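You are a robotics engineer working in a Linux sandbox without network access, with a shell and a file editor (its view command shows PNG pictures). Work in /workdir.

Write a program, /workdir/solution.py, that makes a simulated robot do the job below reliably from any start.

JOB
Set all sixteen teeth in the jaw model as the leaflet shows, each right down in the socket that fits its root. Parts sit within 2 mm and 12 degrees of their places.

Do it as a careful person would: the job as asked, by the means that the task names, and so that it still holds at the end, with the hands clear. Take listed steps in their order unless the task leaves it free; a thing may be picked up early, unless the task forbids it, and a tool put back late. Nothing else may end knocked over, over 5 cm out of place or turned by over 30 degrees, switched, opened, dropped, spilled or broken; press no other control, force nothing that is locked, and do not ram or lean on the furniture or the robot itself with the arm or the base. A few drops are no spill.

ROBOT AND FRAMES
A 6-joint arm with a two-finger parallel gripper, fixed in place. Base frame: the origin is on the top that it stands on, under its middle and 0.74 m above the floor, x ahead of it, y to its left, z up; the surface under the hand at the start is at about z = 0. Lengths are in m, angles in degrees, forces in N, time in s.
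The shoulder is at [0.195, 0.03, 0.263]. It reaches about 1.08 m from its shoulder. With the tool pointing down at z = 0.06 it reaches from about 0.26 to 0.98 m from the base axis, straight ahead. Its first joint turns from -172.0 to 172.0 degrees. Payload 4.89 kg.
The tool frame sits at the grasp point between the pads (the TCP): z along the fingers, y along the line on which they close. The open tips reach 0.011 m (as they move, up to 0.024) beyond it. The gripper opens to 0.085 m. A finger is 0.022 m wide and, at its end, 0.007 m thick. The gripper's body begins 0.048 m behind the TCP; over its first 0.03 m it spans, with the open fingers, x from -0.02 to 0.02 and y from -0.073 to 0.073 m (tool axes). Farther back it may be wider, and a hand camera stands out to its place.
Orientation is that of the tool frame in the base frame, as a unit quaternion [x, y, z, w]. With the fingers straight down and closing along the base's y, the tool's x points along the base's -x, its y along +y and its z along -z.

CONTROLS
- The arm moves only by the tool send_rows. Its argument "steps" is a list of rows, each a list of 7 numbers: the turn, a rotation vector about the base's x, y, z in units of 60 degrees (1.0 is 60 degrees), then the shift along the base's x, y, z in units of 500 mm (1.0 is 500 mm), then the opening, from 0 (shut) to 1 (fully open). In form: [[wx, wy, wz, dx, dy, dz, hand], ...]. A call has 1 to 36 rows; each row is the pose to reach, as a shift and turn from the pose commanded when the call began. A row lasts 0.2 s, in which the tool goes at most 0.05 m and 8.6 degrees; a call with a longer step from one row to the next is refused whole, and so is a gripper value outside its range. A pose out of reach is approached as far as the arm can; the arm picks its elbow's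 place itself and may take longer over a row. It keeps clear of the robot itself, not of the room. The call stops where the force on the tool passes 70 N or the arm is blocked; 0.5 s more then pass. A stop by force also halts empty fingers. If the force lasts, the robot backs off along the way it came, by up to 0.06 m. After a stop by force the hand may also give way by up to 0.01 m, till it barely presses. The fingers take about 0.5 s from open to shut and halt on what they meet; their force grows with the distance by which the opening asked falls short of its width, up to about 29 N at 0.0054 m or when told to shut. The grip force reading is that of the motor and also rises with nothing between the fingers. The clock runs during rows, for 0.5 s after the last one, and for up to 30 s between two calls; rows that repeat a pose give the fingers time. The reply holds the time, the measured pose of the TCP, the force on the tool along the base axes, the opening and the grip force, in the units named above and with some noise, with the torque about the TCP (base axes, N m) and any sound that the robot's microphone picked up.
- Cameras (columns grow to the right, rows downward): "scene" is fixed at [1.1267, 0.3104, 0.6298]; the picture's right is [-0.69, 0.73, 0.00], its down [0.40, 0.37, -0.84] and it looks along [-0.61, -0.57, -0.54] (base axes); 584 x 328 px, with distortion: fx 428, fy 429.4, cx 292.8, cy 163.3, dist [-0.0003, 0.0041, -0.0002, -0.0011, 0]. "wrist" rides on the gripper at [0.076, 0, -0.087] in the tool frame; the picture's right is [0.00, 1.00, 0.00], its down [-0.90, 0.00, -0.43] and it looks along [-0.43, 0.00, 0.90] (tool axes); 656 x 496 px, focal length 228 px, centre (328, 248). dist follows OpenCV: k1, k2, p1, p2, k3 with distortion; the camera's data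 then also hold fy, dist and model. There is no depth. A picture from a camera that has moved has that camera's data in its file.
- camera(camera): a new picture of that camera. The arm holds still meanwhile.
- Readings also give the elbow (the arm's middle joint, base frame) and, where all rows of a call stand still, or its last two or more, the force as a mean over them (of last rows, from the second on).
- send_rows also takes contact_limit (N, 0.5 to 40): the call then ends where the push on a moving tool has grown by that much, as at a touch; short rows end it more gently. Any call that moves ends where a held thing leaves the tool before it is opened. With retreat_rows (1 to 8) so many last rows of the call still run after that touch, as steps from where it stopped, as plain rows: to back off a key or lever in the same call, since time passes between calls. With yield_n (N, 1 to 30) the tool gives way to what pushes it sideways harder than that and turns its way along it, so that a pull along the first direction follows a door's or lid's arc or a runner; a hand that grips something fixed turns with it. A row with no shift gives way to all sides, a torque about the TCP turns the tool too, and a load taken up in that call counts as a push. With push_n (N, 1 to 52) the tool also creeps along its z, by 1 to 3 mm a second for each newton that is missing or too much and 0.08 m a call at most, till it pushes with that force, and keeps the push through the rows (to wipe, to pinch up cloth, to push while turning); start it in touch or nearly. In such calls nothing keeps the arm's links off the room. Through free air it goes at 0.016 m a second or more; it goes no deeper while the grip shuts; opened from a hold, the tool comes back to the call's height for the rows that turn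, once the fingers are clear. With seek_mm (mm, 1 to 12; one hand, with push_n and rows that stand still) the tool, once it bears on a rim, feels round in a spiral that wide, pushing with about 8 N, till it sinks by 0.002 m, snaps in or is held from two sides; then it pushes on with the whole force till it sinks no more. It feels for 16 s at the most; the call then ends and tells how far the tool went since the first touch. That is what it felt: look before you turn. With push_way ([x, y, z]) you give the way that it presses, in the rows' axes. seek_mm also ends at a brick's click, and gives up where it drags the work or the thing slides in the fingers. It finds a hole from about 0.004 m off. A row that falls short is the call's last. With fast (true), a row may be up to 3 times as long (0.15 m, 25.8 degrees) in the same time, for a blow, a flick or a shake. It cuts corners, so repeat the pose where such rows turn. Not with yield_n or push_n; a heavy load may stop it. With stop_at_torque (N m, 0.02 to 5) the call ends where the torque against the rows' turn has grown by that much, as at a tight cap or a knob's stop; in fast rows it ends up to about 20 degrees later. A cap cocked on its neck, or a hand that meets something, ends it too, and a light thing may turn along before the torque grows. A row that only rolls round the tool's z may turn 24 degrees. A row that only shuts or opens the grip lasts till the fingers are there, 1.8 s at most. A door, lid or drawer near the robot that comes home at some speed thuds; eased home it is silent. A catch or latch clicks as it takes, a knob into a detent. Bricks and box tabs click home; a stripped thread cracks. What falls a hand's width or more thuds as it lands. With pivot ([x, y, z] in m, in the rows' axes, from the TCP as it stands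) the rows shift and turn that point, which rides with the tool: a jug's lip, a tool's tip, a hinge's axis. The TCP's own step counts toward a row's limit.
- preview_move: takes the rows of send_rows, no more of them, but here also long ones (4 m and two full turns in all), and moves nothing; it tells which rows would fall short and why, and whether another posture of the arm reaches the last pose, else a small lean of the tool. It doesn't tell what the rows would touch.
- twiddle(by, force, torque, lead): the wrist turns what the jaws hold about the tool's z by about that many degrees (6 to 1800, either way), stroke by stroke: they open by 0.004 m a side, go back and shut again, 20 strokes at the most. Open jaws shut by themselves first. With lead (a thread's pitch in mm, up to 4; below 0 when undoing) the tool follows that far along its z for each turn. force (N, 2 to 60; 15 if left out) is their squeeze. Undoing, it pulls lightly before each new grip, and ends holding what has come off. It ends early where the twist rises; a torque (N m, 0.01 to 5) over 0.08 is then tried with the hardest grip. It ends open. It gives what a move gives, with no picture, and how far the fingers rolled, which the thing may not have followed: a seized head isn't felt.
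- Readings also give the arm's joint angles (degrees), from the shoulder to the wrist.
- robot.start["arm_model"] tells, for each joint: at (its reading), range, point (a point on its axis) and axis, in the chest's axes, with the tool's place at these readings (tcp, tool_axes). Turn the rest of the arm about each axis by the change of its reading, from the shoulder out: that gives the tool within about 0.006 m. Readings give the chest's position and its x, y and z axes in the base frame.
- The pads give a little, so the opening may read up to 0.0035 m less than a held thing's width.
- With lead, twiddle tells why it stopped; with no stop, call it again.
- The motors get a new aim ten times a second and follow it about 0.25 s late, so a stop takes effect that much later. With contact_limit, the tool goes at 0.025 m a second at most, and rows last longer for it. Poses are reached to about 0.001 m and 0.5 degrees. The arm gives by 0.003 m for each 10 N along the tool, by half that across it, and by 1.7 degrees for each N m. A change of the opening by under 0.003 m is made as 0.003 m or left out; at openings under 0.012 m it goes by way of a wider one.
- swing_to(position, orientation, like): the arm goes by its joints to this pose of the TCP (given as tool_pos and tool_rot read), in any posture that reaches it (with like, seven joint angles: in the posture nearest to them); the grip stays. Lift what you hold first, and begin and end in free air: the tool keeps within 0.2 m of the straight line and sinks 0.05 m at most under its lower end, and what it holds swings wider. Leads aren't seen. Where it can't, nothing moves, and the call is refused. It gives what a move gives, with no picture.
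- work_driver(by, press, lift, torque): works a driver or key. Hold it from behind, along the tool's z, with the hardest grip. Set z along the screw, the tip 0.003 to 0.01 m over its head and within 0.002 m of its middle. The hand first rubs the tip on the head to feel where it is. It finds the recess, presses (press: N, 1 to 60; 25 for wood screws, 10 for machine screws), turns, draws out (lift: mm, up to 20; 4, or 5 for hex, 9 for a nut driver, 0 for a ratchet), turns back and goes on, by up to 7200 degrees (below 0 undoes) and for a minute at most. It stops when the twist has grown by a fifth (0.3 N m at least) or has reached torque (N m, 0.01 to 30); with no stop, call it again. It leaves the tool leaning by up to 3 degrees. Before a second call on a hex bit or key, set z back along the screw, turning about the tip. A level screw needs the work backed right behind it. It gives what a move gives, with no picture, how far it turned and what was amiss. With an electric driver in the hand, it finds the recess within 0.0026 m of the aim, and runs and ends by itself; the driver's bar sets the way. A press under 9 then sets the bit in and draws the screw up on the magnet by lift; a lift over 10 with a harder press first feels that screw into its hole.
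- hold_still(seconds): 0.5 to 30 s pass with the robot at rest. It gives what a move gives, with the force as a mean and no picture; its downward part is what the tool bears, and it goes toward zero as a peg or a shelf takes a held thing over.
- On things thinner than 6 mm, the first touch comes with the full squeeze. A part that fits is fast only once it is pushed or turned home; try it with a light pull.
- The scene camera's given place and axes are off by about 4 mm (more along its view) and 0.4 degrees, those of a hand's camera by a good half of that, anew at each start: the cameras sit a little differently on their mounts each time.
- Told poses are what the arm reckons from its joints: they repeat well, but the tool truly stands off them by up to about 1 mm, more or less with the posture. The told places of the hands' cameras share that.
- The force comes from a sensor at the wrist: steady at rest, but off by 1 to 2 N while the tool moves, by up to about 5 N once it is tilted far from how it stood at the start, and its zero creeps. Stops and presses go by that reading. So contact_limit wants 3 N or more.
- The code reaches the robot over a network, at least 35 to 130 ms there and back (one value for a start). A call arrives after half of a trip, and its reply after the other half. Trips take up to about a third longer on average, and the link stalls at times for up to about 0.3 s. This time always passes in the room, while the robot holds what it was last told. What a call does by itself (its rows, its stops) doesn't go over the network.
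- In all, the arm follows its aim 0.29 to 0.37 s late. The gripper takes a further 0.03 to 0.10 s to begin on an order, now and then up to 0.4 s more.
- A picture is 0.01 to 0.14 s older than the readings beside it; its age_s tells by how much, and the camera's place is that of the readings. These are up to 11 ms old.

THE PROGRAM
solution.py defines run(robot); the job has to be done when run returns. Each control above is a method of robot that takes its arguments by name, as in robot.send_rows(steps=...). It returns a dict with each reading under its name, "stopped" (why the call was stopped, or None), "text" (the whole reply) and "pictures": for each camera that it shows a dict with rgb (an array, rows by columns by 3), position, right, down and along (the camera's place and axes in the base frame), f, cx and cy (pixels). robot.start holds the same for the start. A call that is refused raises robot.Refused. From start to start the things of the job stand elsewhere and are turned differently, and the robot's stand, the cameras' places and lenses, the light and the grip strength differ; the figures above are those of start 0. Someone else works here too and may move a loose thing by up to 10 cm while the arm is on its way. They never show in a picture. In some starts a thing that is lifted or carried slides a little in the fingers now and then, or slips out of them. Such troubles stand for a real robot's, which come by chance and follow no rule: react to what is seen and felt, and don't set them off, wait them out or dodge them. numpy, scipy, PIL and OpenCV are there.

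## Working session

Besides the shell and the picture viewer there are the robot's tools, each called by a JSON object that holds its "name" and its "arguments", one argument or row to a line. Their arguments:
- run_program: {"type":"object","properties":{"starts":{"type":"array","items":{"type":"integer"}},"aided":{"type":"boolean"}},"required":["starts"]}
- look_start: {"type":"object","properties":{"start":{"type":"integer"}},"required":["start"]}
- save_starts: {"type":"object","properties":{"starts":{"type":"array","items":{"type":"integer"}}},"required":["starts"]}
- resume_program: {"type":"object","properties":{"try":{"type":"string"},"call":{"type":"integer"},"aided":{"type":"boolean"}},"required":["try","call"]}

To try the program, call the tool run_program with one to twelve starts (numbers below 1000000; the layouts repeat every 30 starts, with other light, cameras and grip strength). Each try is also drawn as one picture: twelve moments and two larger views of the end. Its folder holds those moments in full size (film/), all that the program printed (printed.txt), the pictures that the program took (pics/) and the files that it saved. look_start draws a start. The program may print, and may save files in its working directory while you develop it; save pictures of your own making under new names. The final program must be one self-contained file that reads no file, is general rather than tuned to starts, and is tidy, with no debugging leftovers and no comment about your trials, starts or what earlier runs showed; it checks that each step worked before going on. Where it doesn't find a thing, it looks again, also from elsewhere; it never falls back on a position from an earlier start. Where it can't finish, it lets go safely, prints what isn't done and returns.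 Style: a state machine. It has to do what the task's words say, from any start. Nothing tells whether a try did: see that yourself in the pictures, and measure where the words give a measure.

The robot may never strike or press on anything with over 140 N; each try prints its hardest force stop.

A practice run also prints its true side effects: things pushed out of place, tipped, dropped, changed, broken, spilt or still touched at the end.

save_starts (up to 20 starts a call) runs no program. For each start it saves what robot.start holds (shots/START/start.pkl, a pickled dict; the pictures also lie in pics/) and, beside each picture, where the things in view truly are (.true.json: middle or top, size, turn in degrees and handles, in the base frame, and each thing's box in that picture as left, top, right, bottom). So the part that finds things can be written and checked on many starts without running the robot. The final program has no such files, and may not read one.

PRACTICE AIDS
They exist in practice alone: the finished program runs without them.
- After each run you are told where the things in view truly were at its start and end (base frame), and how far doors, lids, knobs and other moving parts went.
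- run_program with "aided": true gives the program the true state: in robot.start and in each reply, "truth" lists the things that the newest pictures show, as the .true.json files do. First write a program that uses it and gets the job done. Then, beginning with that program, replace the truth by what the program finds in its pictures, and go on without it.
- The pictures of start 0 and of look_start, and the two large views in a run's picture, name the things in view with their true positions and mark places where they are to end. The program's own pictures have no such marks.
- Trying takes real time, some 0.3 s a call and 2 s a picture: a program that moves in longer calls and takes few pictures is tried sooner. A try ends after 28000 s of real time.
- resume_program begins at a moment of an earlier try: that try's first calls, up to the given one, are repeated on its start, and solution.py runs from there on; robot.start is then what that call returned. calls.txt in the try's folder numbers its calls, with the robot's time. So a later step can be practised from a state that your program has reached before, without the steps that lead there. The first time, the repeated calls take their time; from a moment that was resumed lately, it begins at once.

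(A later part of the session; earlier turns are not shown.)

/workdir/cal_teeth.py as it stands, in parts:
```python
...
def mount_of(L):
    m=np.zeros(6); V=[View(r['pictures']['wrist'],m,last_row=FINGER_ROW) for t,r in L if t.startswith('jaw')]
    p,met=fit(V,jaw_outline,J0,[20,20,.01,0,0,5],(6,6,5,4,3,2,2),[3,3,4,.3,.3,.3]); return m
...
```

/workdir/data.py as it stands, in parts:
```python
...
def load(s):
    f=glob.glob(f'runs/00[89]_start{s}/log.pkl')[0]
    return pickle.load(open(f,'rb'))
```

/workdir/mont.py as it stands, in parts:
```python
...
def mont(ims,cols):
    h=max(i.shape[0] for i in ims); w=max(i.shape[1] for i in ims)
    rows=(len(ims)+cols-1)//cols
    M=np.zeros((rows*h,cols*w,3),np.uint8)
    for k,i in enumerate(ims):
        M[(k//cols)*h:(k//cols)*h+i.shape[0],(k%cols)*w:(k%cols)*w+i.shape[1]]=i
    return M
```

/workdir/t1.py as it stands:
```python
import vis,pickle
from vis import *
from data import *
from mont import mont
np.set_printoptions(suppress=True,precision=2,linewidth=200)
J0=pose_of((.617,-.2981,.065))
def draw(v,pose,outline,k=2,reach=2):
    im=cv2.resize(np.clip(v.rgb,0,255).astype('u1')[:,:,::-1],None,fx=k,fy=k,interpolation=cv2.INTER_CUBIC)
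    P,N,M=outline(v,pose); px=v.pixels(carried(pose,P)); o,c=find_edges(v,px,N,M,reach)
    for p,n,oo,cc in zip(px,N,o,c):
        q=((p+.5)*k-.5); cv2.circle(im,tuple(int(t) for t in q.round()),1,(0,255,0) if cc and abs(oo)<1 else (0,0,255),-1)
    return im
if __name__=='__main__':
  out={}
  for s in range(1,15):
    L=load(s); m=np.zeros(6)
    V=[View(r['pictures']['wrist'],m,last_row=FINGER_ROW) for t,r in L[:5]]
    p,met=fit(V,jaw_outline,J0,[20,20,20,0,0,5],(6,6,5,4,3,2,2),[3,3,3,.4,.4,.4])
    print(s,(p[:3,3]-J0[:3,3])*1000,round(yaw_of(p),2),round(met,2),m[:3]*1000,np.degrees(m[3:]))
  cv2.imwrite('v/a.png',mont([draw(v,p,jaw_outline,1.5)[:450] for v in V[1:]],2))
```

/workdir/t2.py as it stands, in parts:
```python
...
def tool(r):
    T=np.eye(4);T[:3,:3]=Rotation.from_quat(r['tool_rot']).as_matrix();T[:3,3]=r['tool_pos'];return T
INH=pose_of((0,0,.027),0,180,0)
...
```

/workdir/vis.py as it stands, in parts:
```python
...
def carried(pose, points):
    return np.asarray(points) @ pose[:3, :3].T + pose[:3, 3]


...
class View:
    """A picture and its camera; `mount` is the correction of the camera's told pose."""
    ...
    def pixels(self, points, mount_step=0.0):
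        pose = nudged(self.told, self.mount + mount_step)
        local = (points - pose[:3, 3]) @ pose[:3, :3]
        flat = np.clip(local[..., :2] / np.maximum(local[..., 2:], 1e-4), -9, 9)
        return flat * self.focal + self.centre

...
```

View /workdir/v/a.png

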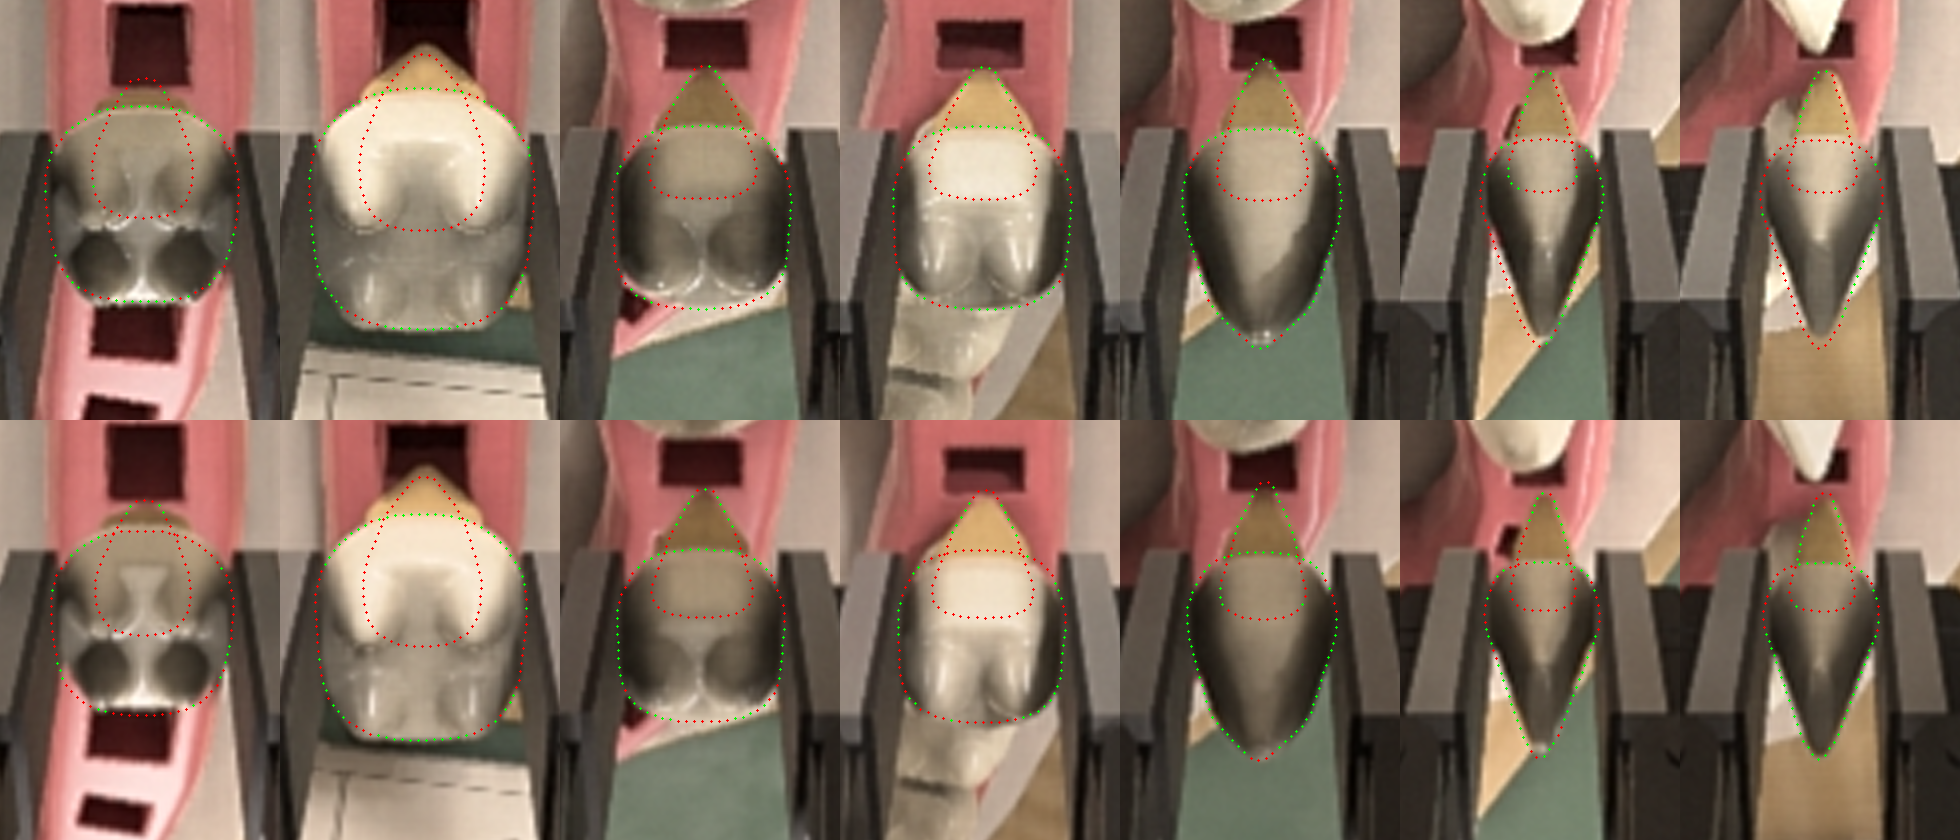

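```bash
cd /workdir && ls && cat vis.py
```

```text
aided_base.py
cal_jaw.py
cal_teeth.py
data.py
dev2.py
devlib.py
fitjaw.py
geo.py
mont.py
pics
runs
shots
solution.py
start0
t1.py
t2.py
v
vis.py
import itertools

import cv2
import numpy as np
from scipy.ndimage import gaussian_filter1d
from scipy.spatial.transform import Rotation

MM = 0.001
UP = np.array([0.0, 0.0, 1.0])

# Teeth, in their own frame: origin at the neck, x along the arch, z up.
# Crown and root are stacks of rings (height, half length, half width) in mm.
CROWNS = {
    "wisdom": [(0, 10.3, 10.4), (1.9, 12.1, 11.7), (6.6, 13.7, 13.4), (12.7, 12.9, 12.1), (19, 7.4, 6.0)],
    "molar": [(0, 12.0, 11.0), (1.6, 14.7, 13.7), (7.2, 16.4, 15.5), (15.0, 15.8, 14.2), (22, 8.7, 7.4)],
    "premolar": [(0, 7.6, 10.3), (1.6, 8.7, 11.2), (8.4, 10.6, 12.2), (17.3, 10.2, 11.1), (25, 1.1, 7.9)],
    "canine": [(0, 6.9, 8.0), (1.6, 8.2, 9.9), (7.9, 9.8, 10.9), (20.7, 10.2, 7.5), (33, 2.1, 1.4)],
    "incisor": [(0, 4.9, 6.9), (1.4, 6.3, 7.9), (6.6, 7.2, 8.5), (24.9, 8.1, 2.9), (27, 7.6, 1.5)],
}
ROOTS = {
    "wisdom": [(0, 8, 7.3), (-12, 6, 5.5), (-24, 3, 3)],
    "molar": [(0, 10.4, 9.1), (-16, 8, 7), (-31, 4, 3)],
    "premolar": [(0, 4.7, 7.8), (-16, 3.5, 5.5), (-31, 1.5, 2)],
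    "canine": [(0, 5, 6.6), (-17, 3.7, 4.8), (-34, 1.5, 1.5)],
    "incisor": [(0, 3.5, 5), (-15, 2.6, 3.6), (-30, 1.2, 1.5)],
}
SQUARENESS = 2.6

# The jaw, in its own frame: origin on the gum's top, y to the front teeth. One half of it:
# kind, x, y (mm), turn (degrees), length and width of the mouth (mm), back to front.
HALF_ARCH = [
    ("wisdom", 86.1, -67.7, 81.8, 17.1, 15.7),
    ("molar", 80.9, -36.1, 79.3, 21.8, 19.3),
    ("molar", 73.5, -2.3, 75.5, 21.8, 19.3),
    ("premolar", 64.8, 25.0, 69.0, 10.4, 16.5),
    ("premolar", 55.2, 45.7, 60.5, 10.4, 16.5),
    ("canine", 41.9, 63.9, 46.2, 11.1, 14.1),
    ("incisor", 26.0, 76.5, 30.3, 7.9, 10.8),
    ("incisor", 9.1, 83.1, 10.9, 7.9, 10.8),
]
PLATE_HALF = [(47.9, 119.9), (107.8, 67.9), (125.9, -62.2), (125.8, -102.0), (107.9, -119.9)]
PLATE_TOP, PLATE_FOOT = -36.7, -56.0
LABEL = (39.9, -87.3, -57.6)

FINGER_ROW = 268

# Colour mixes that are larger inside an outline than outside it.
DARKER = np.array([-1.0, 0.0, 0.0])
WHITER = np.array([-0.4, 0.0, 1.4])
YELLOWER = np.array([0.0, 2.0, -2.0])


def pose_of(place, yaw=0.0, pitch=0.0, roll=0.0):
    pose = np.eye(4)
    pose[:3, :3] = Rotation.from_euler("ZYX", [yaw, pitch, roll], degrees=True).as_matrix()
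    pose[:3, 3] = place
    return pose


def nudged(pose, step):
    """The pose after a shift (m) and a turn (rad) in its own frame."""
    change = np.eye(4)
    change[:3, :3] = Rotation.from_rotvec(step[3:]).as_matrix()
    change[:3, 3] = step[:3]
    return pose @ change


def carried(pose, points):
    return np.asarray(points) @ pose[:3, :3].T + pose[:3, 3]


def yaw_of(pose):
    return np.degrees(np.arctan2(pose[1, 0], pose[0, 0]))


def unit(vectors):
    return vectors / np.maximum(np.linalg.norm(vectors, axis=-1, keepdims=True), 1e-12)


def ring_points(rings, squareness=None):
    angles = np.linspace(0, 2 * np.pi, 24, endpoint=False)
    circle = np.c_[np.cos(angles), np.sin(angles)]
    n = squareness or SQUARENESS
    ring = circle / ((np.abs(circle) ** n).sum(1) ** (1 / n))[:, None]
    return MM * np.vstack([np.c_[ring * (a, b), np.full(len(ring), z)] for z, a, b in rings])


class View:
    """A picture and its camera; `mount` is the correction of the camera's told pose."""

    def __init__(self, picture, mount=None, gains=1.0, last_row=None):
        self.rgb = picture["rgb"].astype(np.float32) * np.float32(gains)
        self.told = np.eye(4)
        self.told[:3] = np.column_stack([picture[k] for k in ("right", "down", "along", "position")])
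        self.mount = np.zeros(6) if mount is None else mount
        self.focal = np.array([picture["f"], picture.get("fy", picture["f"])])
        self.centre = np.array([picture["cx"], picture["cy"]]) - 0.5
        self.dist = picture.get("dist")
        self.last_row = last_row or self.rgb.shape[0]

    @property
    def pose(self):
        return nudged(self.told, self.mount)

    def pixels(self, points, mount_step=0.0):
        pose = nudged(self.told, self.mount + mount_step)
        local = (points - pose[:3, 3]) @ pose[:3, :3]
        flat = np.clip(local[..., :2] / np.maximum(local[..., 2:], 1e-4), -9, 9)
        return flat * self.focal + self.centre

    def on_level(self, pixel, height):
        pose = self.pose
        ray = pose[:3, :3] @ np.r_[(pixel - self.centre) / self.focal, 1.0]
        return pose[:3, 3] + ray * (height - pose[2, 3]) / min(ray[2], -1e-6)

    def shows(self, pixels, margin=4):
        u, v = pixels[..., 0], pixels[..., 1]
        return (u > margin) & (u < self.rgb.shape[1] - 1 - margin) & (v > margin) & (v < self.last_row - margin)

    def colours(self, pixels, image=None):
        """Colours at a two-dimensional array of pixel positions."""
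        return cv2.remap(self.rgb if image is None else image, pixels.astype(np.float32), None, cv2.INTER_LINEAR)


def silhouette(view, pose, vertices, gap=2.0):
    """Points on the outline of a convex body (own frame) and their outward normals (picture)."""
    corners = view.pixels(carried(pose, vertices))
    hull = cv2.convexHull(corners.astype(np.float32), returnPoints=False)[:, 0]
    loop = np.r_[hull, hull[0]]
    sides = np.diff(corners[loop], axis=0)
    run = np.r_[0, np.cumsum(np.linalg.norm(sides, axis=1))]
    at = (np.arange(count := int(np.clip(run[-1] / gap, 12, 120))) + 0.5) * run[-1] / count
    side = np.searchsorted(run, at) - 1
    share = ((at - run[side]) / (run[side + 1] - run[side]))[:, None]
    points = vertices[loop[side]] * (1 - share) + vertices[loop[side + 1]] * share
    return points, unit(sides[side])[:, ::-1] * (1, -1)


def covered(view, pose, vertices, pixels, margin=1.0):
    """Which pixels lie in the outline of a convex body, grown by a margin."""
    hull = cv2.convexHull(view.pixels(carried(pose, vertices)).astype(np.float32))[:, 0]
    normals = unit(np.roll(hull, -1, axis=0) - hull)[:, ::-1] * (1, -1)
    return (((pixels[:, None] - hull) * normals).sum(2) < margin).all(1)


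def rectangle(view, pose, frame, length, width, count):
    """Points on the sides of a level rectangle and their outward normals (picture)."""
    points, outward = [], []
    for way in np.array([(1, 0, 0), (-1, 0, 0), (0, 1, 0), (0, -1, 0)]):
        for share in np.linspace(-0.3, 0.3, count):
            points.append((way / 2 + share * way[[1, 0, 2]]) * (length, width, 0))
            outward.append(way)
    points, outward = carried(frame, points), np.array(outward) @ frame[:3, :3].T
    here = view.pixels(carried(pose, points))
    along = view.pixels(carried(pose, points + MM * np.cross(UP, outward))) - here
    return points, unit(along)[:, ::-1] * (-1, 1)


def joined(*parts):
    """Outline parts (points, normals, colour mix) as three arrays."""
    return (np.vstack([p[0] for p in parts]), np.vstack([p[1] for p in parts]),
            np.vstack([np.broadcast_to(p[2], p[0].shape) for p in parts]))


def edge_profiles(view, pixels, normals, mixes, reach):
    """Relative contrast across the outline, at offsets up to `reach` pixels along the normals."""
    offsets = np.arange(-reach - 2, reach + 2.01, 0.5)
    colours = view.colours(pixels[:, None] + normals[:, None] * offsets[:, None])
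    slope = -2 * gaussian_filter1d(colours, 1.4, axis=1, order=1)
    signed = (slope * mixes[:, None]).sum(2)
    strength = np.where(mixes.any(1)[:, None], signed, np.abs(slope).mean(2))
    light = colours.mean(axis=(1, 2))[:, None] + 30
    return offsets[4:-4], (strength / light)[:, 4:-4]


def find_edges(view, pixels, normals, mixes, reach):
    """The offset of the strongest edge along each normal, and whether it is a clear one."""
    offsets, strength = edge_profiles(view, pixels, normals, mixes, reach)
    rows = np.arange(len(pixels))
    best = strength.argmax(1)
    inner = np.clip(best, 1, len(offsets) - 2)
    before, peak, after = (strength[rows, inner + k] for k in (-1, 0, 1))
    shift = 0.25 * (after - before) / np.maximum(2 * peak - before - after, 1e-6)
    return offsets[inner] + np.clip(shift, -0.5, 0.5), (best == inner) & (peak > 0.035) & view.shows(pixels)


def fit(views, outline, pose, spread, reaches=(5, 4, 3, 2, 2), mount_spread=None):
    """Fit a pose to the edges in the views; returns it and the share of its outline that was met.

    `spread` is the expected error of the pose (mm, degrees; own frame). With `mount_spread` the
    views' shared mount correction is fitted as well, in place.
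    """
    scale = np.r_[[MM] * 3, [np.radians(1)] * 3]
    sigma = np.r_[np.multiply(spread, scale), np.multiply(mount_spread or 0, scale)]
    free = np.flatnonzero(sigma)
    state, met = np.zeros(12), 0.0
    for reach in reaches:
        found, shown = [], 0
        for view in views:
            now = nudged(pose, state[:6])
            points, normals, mixes = outline(view, now)
            if len(points):
                pixels = view.pixels(carried(now, points), state[6:])
                offsets, clear = find_edges(view, pixels, normals, mixes, reach)
                found.append((view, points[clear], normals[clear], (pixels + normals * offsets[:, None])[clear]))
                shown += view.shows(pixels).sum()
        if sum(len(f[1]) for f in found) < 6:
            return pose, 0.0

        def misses(s):
            now = nudged(pose, s[:6])
            return np.concatenate([((v.pixels(carried(now, p), s[6:]) - e) * n).sum(1) for v, p, n, e in found])

        miss = misses(state)
        slopes = np.column_stack([(misses(state + 1e-3 * sigma * np.eye(12)[k]) - miss) * 1e3 for k in free])
        step = np.zeros(len(free))
        for _ in range(5):
            weights = 1 / (1 + ((miss + slopes @ step) / (0.3 * reach)) ** 2)
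            step = -np.linalg.solve(slopes.T * weights @ slopes + np.eye(len(free)),
                                    slopes.T * weights @ miss + state[free] / sigma[free])
        state[free] += step * sigma[free]
        met = (np.abs(miss + slopes @ step) < 1.0).sum() / max(shown, 1)
    if mount_spread:
        views[0].mount += state[6:]
    return nudged(pose, state[:6]), met


def socket_frames():
    return [(kind, pose_of((side * x * MM, y * MM, 0), -side * turn), length * MM, width * MM)
            for kind, x, y, turn, length, width in HALF_ARCH for side in (-1, 1)]


def jaw_outline(view, pose, empty=range(16)):
    frames = socket_frames()
    parts = [(*rectangle(view, pose, *frames[k][1:], 4), DARKER) for k in empty]
    half, near, far = np.multiply(LABEL, MM)
    parts.append((*rectangle(view, pose, pose_of((0, (near + far) / 2, PLATE_TOP * MM)), 2 * half, far - near, 10), YELLOWER))
    plate = MM * np.array([(s * x, y, z) for x, y in PLATE_HALF for s in (-1, 1) for z in (PLATE_TOP, PLATE_FOOT)])
    parts.append((*silhouette(view, pose, plate), -YELLOWER))
    return joined(*parts)
```

```bash
cd /workdir && cat aided_base.py && cat data.py && cat t2.py && cat cal_teeth.py
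```

```text
import numpy as np, pickle, cv2
from scipy.spatial.transform import Rotation as Rot
R0=Rot.from_quat([0,1,0,0])
def att(yaw,lean=0):
    return Rot.from_euler('ZY',[yaw,-lean],degrees=True)*R0
class Arm:
    def __init__(s,robot):
        s.r=robot; s.last=robot.start; s.g=1.0; s.log=[]; s.yaw=0; s.lean=0; s.calls=[]
    @property
    def p(s): return np.array(s.last['tool_pos'])
    def go(s,*ways,g=None,hold=1,**kw):
        if g is not None: s.g=min(1,g/.085)
        a=np.r_[s.p,s.yaw,s.lean]; P=[]
        for w in ways:
            b=np.array(w[:5],float); step=w[5] if len(w)>5 else .045
            n=int(max(1,np.ceil(np.linalg.norm(b[:3]-a[:3])/step),np.ceil(np.hypot(*(b[3:]-a[3:]))/7.5)))
            P+=[a+(b-a)*k/n for k in range(1,n+1)]; a=b
        P+=[a]*hold
        while P:
            Q,P=P[:36],P[36:]
            p0=s.p; R=Rot.from_quat(s.last['tool_rot'])
            rows=[[*((att(*q[3:])*R.inv()).as_rotvec(degrees=True)/60),*((q[:3]-p0)/.5),s.g] for q in Q]
            s.send(rows,**kw); s.yaw,s.lean=Q[-1][3:]
            if s.last['stopped']: break
        return s.last
    def send(s,rows,**kw):
        s.last=s.r.send_rows(steps=[[float(v) for v in r] for r in rows],**kw)
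        s.calls.append({k:v for k,v in s.last.items()})
        extra=[l for l in s.last['text'].split('\n') if l.split(':')[0] not in ('time','tool_pos','tool_rot','wrist_force','moment','grip_width','grip_force','joint angles','elbow','chest position','chest axes') and not l.startswith('joints allow')]
        extra=[l for l in extra if not l.startswith('mean force') and 'as much as was asked' not in l]
        if extra: print('   X',s.last['time'],extra)
    def grip(s,w,n=1):
        s.g=w/.085; s.send([[0]*6+[s.g]]*n)
    def pic(s,tag,cam='wrist'):
        c=s.r.camera(camera=cam); r=dict(s.last); r.update(c); s.log.append((tag,r)); return r
    def save(s):
        pickle.dump(s.log,open('log.pkl','wb')); pickle.dump(s.calls,open('calls.pkl','wb'))
H=np.array([[9.15,83,10.74],[26.07,76.39,30.58],[41.88,63.77,46.04],[55.2,45.61,60.4],[64.79,24.95,69.15],[73.42,-2.32,75.37],[80.86,-36.06,79.28],[85.97,-67.59,81.9]])
K=['incisor','incisor','canine','premolar','premolar','molar','molar','wisdom']
def run(robot):
    a=Arm(robot)
    try: main(robot,a)
    finally: a.save()
def main(robot,a):
    T=[t for t in robot.start['truth'] if t['name'].endswith('tooth')]
    T=list({tuple(t['centre']):t for t in T}.values())
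    def near(r,p):
        t=min((t for t in r['truth'] if t['name'].endswith('tooth')),key=lambda t:np.linalg.norm(np.array(t['centre'])-p))
        return t
    def s(t): return f"{t['centre']} {t['yaw']} {t['tilt']}"
    a.go([*a.p[:2],.36,0,0],[.617,-.3,.36,0,0],[.617,-.3,.2,0,0],hold=2); a.pic('jawhigh')
    a.go([.617,-.28,.13,-90,0],hold=2); a.pic('jaw')
    a.go([.59,-.3,.13,-180,0],hold=2); a.pic('jaw')
    a.go([.617,-.37,.13,-90,20],hold=2); a.pic('jaw')
    a.go([.64,-.3,.13,0,0],hold=2); r=a.pic('jaw')
    a.go([.42,-.3,.15,0,0],hold=2); a.pic('rack')
    a.go([.87,-.3,.15,0,0],hold=2); a.pic('rack')
    T=[t for _,r in a.log[-2:] for t in r['truth'] if t['name'].endswith('tooth')]
    T=list({tuple(np.round(t['centre'],2)):t for t in T}.values())
    F=open('notes.txt','w')
    if len(T)!=16: print('teeth',len(T))
    for i in (7,6,5,4,3,2,1,0):
        for sg in (-1,1):
            c=[t for t in T if t['name'].startswith(K[i])]
            t=max(c,key=lambda t:sg*t['centre'][0]); T=[u for u in T if u is not t]
            x,y=t['centre'][:2]; w=t['size'][1]
            lean=12 if np.hypot(x-.06,y)>.875 else 0
            off=np.array([-.018*np.sin(np.radians(lean)),0,.018*np.cos(np.radians(lean))])
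            G=np.array([x,y,.054+(.001 if lean else 0)])+off
            a.go([*a.p[:2],.15,a.yaw,a.lean],[*G[:2],.15,0,lean],[*G[:2],.115,0,lean],g=w+.016,hold=2); r=a.pic('pre')
            u=near(r,t['centre'])
            if np.linalg.norm(np.array(u['centre'])-t['centre'])>.003: print('MOVED',s(t),s(u)); return
            a.go([*G,0,lean,.02]); a.grip(0); w0=a.last['grip_width']
            S=np.array([.617+sg*H[i,0]/1000,-.2981+H[i,1]/1000]); yaw=-sg*H[i,2]
            B=np.r_[S,G[2]-off[2]+.02]+Rot.from_euler('z',yaw,degrees=True).apply(off)
            a.go([*G[:2],.11,0,lean,.015],[*G[:2],.17,0,lean],[*B[:2],.17,yaw,lean],[*B[:2],B[2]+.043,yaw,lean,.02],hold=2)
            r=a.pic('over'); want=np.r_[S,t['centre'][2]+.063]; u=near(r,want)
            print(K[i][:3],sg,r['time'],w0,r['grip_width'],'err',((u['centre']-want)*1000).round(0),round((u['yaw']-yaw+90)%180-90),u['tilt'],end=' ',file=F)
            if np.abs(u['centre']-want).max()>.0026 or u['tilt']>2: print('SLID',K[i],r['time'],w0,r['grip_width'],((u['centre']-want)*1000).round(0),u['tilt'])
            J=[j for j in r['truth'] if j['name']=='jaw model']
            if J and abs(J[0]['centre'][0]-.617)+abs(J[0]['centre'][1]+.298)>.002: print('JAW',s(J[0])); return
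            if r['grip_width']<w0-.004:
                print('LOST'); a.go([.617,-.3,.25,0,0],g=.085); r=a.pic('lost'); a.pic('lost','scene'); print([s(u) for u in r['truth'] if u['tilt']>5]); continue
            a.go([*B[:2],B[2]+.036,yaw,lean],hold=0)
            a.go([*B[:2],B[2]-.012,yaw,lean,.005],contact_limit=4)
            print('seat',((a.p-B)*1000).round(1),a.last['wrist_force'],file=F,flush=True)
            a.grip(a.last['grip_width']+.006)
    a.go([*a.p[:2],.15,a.yaw,a.lean],[.64,-.3,.15,0,0],hold=2); a.pic('end')
    a.go([.617,-.28,.15,-90,0],hold=2); a.pic('end')
    a.go([.617,-.3,.25,-90,0])
import pickle,glob,re
def load(s):
    f=glob.glob(f'runs/00[89]_start{s}/log.pkl')[0]
    return pickle.load(open(f,'rb'))
from cal_teeth import *
KS=[h[0] for h in HALF_ARCH for _ in (0,1)]
def tool(r):
    T=np.eye(4);T[:3,:3]=Rotation.from_quat(r['tool_rot']).as_matrix();T[:3,3]=r['tool_pos'];return T
INH=pose_of((0,0,.027),0,180,0)
if __name__=='__main__':
  ims=[]
  for s in (2,13):
    L=load(s); m=mount_of(L); O=[r for t,r in L if t=='over']
    for k in (0,3,6,9,10,12,15):
        r=O[k]; v=View(r['pictures']['wrist'],m); p=tool(r)@INH
        ol=lambda v,p: joined((*silhouette(v,p,ring_points(ROOTS[KS[k]])),YELLOWER),(*silhouette(v,p,ring_points(CROWNS[KS[k]])),0*UP))
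        im=draw(v,p,ol,4); u,w=(v.pixels(carried(p,[0,0,0]))*4).astype(int)
        ims.append(im[w-170:w+250,u-140:u+140])
  cv2.imwrite('v/a.png',mont(ims,7))
import vis,sys
from t1 import *
from scipy.optimize import least_squares
RACK=[(k,.617+x,-.3+y) for k,x,y in [('molar',.283,.099),('incisor',.207,.099),('premolar',.283,.033),('wisdom',.207,.033),('canine',.283,-.033),('molar',.207,-.033),('incisor',.283,-.099),('premolar',.207,-.099),('premolar',-.207,.099),('molar',-.283,.099),('wisdom',-.207,.033),('incisor',-.283,.033),('incisor',-.207,-.033),('canine',-.283,-.033),('molar',-.207,-.099),('premolar',-.283,-.099)]]
def mount_of(L):
    m=np.zeros(6); V=[View(r['pictures']['wrist'],m,last_row=FINGER_ROW) for t,r in L if t.startswith('jaw')]
    p,met=fit(V,jaw_outline,J0,[20,20,.01,0,0,5],(6,6,5,4,3,2,2),[3,3,4,.3,.3,.3]); return m
def hulldist(px,q):
    h=px[cv2.convexHull(px.astype('f'),returnPoints=False)[:,0]]
    n=unit(np.roll(h,-1,0)-h)[:,::-1]*(1,-1)
    return ((q[:,None]-h)*n).sum(2).max(1)
if __name__=='__main__':
    L5=pickle.load(open('runs/005_start0/log.pkl','rb')); L6=pickle.load(open('runs/006_start0/log.pkl','rb'))
    m=mount_of(L5)
    V=[View(r['pictures']['wrist'],m,last_row=FINGER_ROW) for t,r in L5+L6 if t[0]=='A' or t.startswith('rack')]
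    for s in (2,4,8,13):
        L=load(s); m=mount_of(L); V+=[View(r['pictures']['wrist'],m,last_row=FINGER_ROW) for t,r in L if t=='rack']
    ims=[]
    for kind in CROWNS:
        R=np.array(CROWNS[kind],float); x=np.r_[R[:,1:].ravel(),R[1:4,0],3.]; x0=x.copy()
        def verts(x): return ring_points(np.c_[np.r_[0,x[10:13],R[4,0]],x[:10].reshape(5,2)],x[13])
        O=[(v,pose_of((a,b,.045))) for v in V for k,a,b in RACK if k==kind]
        O=[(v,p) for v,p in O if v.shows(v.pixels(carried(p,verts(x))),8).all() and np.linalg.norm(v.pose[:3,3]-p[:3,3])<.22]
        for it in range(4):
            W=verts(x); ol=lambda v,p: joined((*silhouette(v,p,W),WHITER)); obs=[];ms=[];E=[]
            for v,p0 in O:
                p,met=fit([v],ol,p0,[.5,.5,.3,0,0,0],(4,3,3)); ms.append(met); E.append((p-p0)[:3,3]*1000)
                P,N,M=ol(v,p); px=v.pixels(carried(p,P)); o,c=find_edges(v,px,N,M,3)
                obs.append((v,p,(px+N*o[:,None])[c]))
            def res(x):
                W=verts(x); return np.concatenate([hulldist(v.pixels(carried(p,W)),q) for v,p,q in obs]+[(x-x0)/2])
            x=least_squares(res,x,loss='cauchy',f_scale=.5,diff_step=1e-3,max_nfev=15).x
        print(kind,len(O),np.mean(ms).round(2),np.mean(E,0),np.std(E,0),[tuple(r) for r in np.c_[np.r_[0,x[10:13],R[4,0]],x[:10].reshape(5,2)].round(1).tolist()],x[13].round(2))
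        W=verts(x)
        for v,p,q in obs[::max(1,len(obs)//9)][:9]:
            u,w=(v.pixels(carried(p,[0,0,.012]))*2.5).astype(int)
            im=cv2.copyMakeBorder(draw(v,p,ol,2.5),105,105,105,105,0); ims.append(im[w:w+210,u:u+210])
    cv2.imwrite('v/a.png',mont(ims,9))
```

```bash
cd /workdir && cat t1.py mont.py && ls runs && python3 -c "
from data import *
import cv2,numpy as np
L=load(2)
print([t for t,r in L])
ims=[L[i][1]['pictures']['wrist']['rgb'][...,::-1] for i in (0,1,5,6,7,8)]
from mont import *
cv2.imwrite('v/a.png',mont(ims,3))
"
```

```text
import vis,pickle
from vis import *
from data import *
from mont import mont
np.set_printoptions(suppress=True,precision=2,linewidth=200)
J0=pose_of((.617,-.2981,.065))
def draw(v,pose,outline,k=2,reach=2):
    im=cv2.resize(np.clip(v.rgb,0,255).astype('u1')[:,:,::-1],None,fx=k,fy=k,interpolation=cv2.INTER_CUBIC)
    P,N,M=outline(v,pose); px=v.pixels(carried(pose,P)); o,c=find_edges(v,px,N,M,reach)
    for p,n,oo,cc in zip(px,N,o,c):
        q=((p+.5)*k-.5); cv2.circle(im,tuple(int(t) for t in q.round()),1,(0,255,0) if cc and abs(oo)<1 else (0,0,255),-1)
    return im
if __name__=='__main__':
  out={}
  for s in range(1,15):
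    L=load(s); m=np.zeros(6)
    V=[View(r['pictures']['wrist'],m,last_row=FINGER_ROW) for t,r in L[:5]]
    p,met=fit(V,jaw_outline,J0,[20,20,20,0,0,5],(6,6,5,4,3,2,2),[3,3,3,.4,.4,.4])
    print(s,(p[:3,3]-J0[:3,3])*1000,round(yaw_of(p),2),round(met,2),m[:3]*1000,np.degrees(m[3:]))
  cv2.imwrite('v/a.png',mont([draw(v,p,jaw_outline,1.5)[:450] for v in V[1:]],2))
import cv2,numpy as np,sys
def mont(ims,cols):
    h=max(i.shape[0] for i in ims); w=max(i.shape[1] for i in ims)
    rows=(len(ims)+cols-1)//cols
    M=np.zeros((rows*h,cols*w,3),np.uint8)
    for k,i in enumerate(ims):
        M[(k//cols)*h:(k//cols)*h+i.shape[0],(k%cols)*w:(k%cols)*w+i.shape[1]]=i
    return M
003_start1
004_start0
005_start0
006_start0
007_start0
008_start1
008_start2
008_start3
008_start4
009_start10
009_start11
009_start12
009_start13
009_start14
009_start5
009_start6
009_start7
009_start8
009_start9
['jawhigh', 'jaw', 'jaw', 'jaw', 'jaw', 'rack', 'rack', 'pre', 'over', 'pre', 'over', 'pre', 'over', 'pre', 'over', 'pre', 'over', 'pre', 'over', 'pre', 'over', 'pre', 'over', 'pre', 'over', 'pre', 'over', 'pre', 'over', 'pre', 'over', 'pre', 'over', 'pre', 'over', 'pre', 'over', 'pre', 'over', 'end', 'end']
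```

View /workdir/v/a.png

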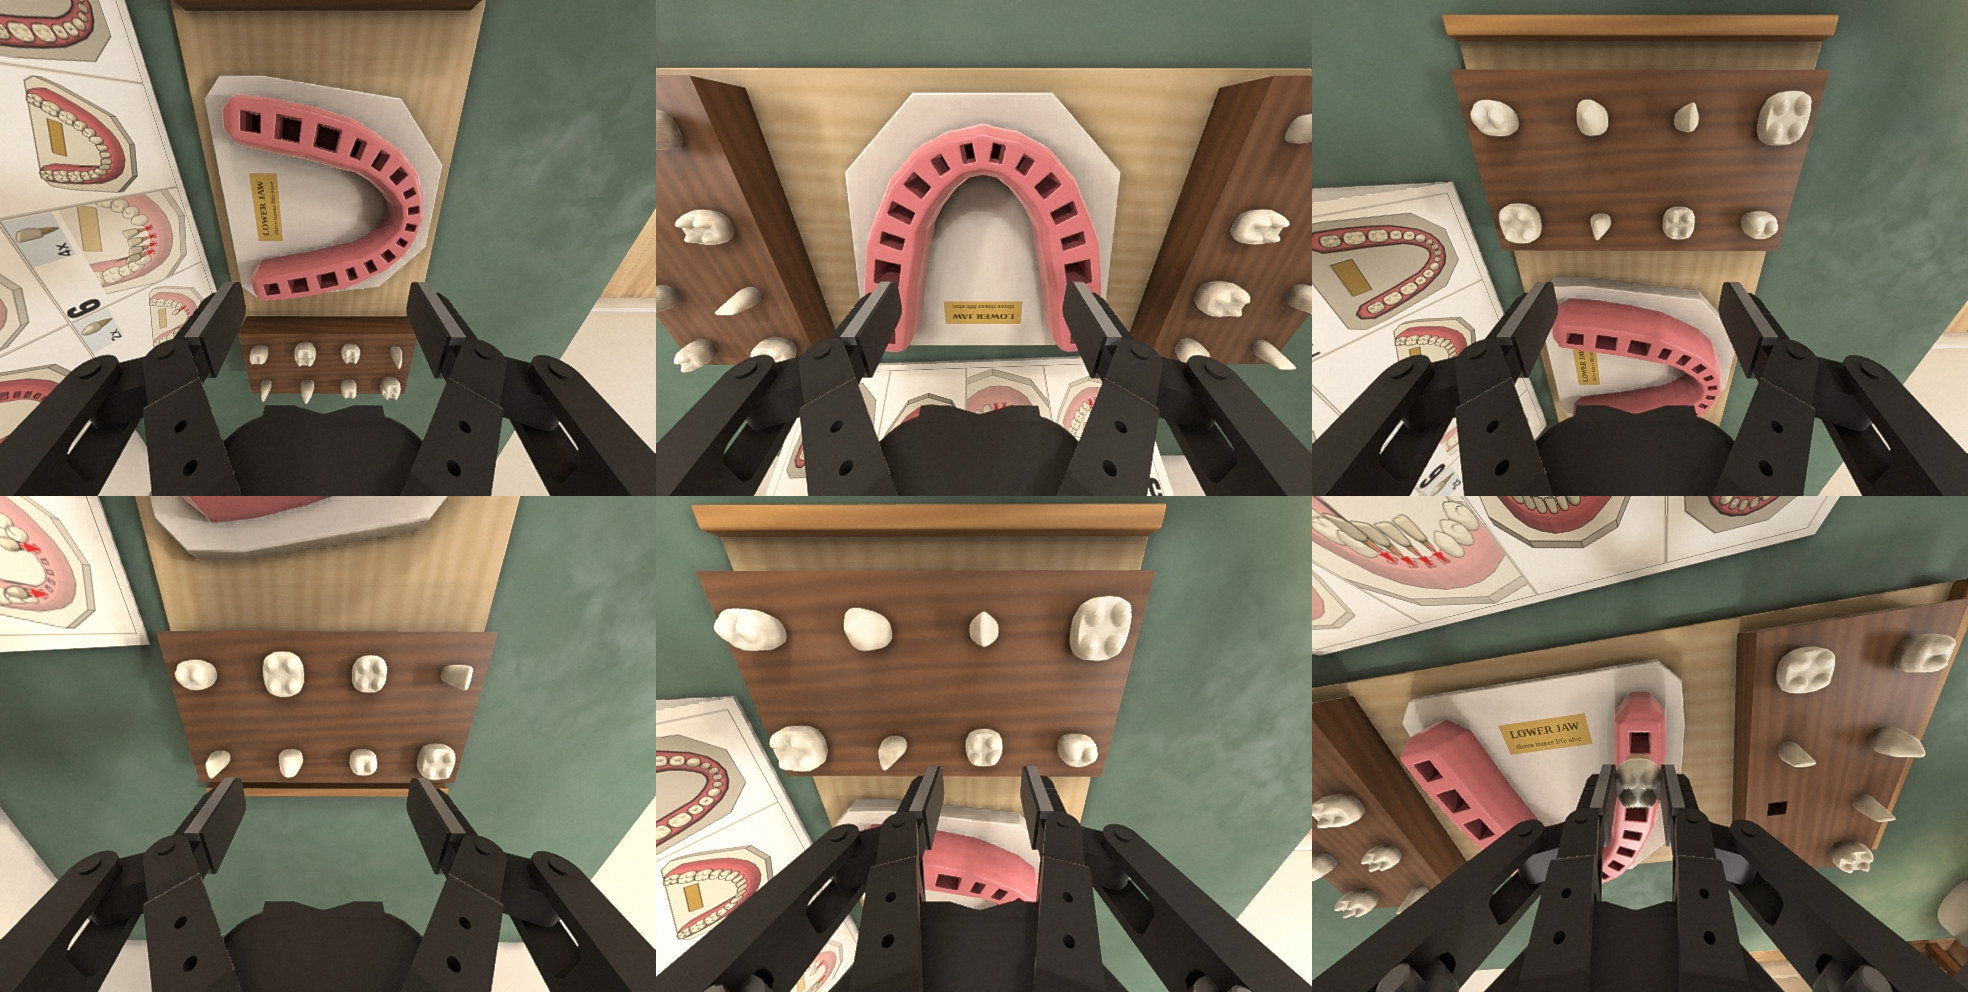

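```bash
cd /workdir && cat > t3.py <<'EOF'
from t2 import *
ims=[]
for s in (3,12):
    L=load(s); O=[r for t,r in L if t=='over']; m=mount_of(L)
    for k in (0,3,6,9,10,12,15):
        r=O[k]; v=View(r['pictures']['wrist'],m); p=tool(r)@INH
        im=cv2.resize(r['pictures']['wrist']['rgb'][...,::-1],None,fx=4,fy=4,interpolation=cv2.INTER_CUBIC)
        u,w=(v.pixels(carried(p,[0,0,0]))*4).astype(int)
        ims.append(im[w-200:w+220,u-140:u+140])
cv2.imwrite('v/a.png',mont(ims,7))
EOF
python3 t3.py
```

```text
(no output)
```

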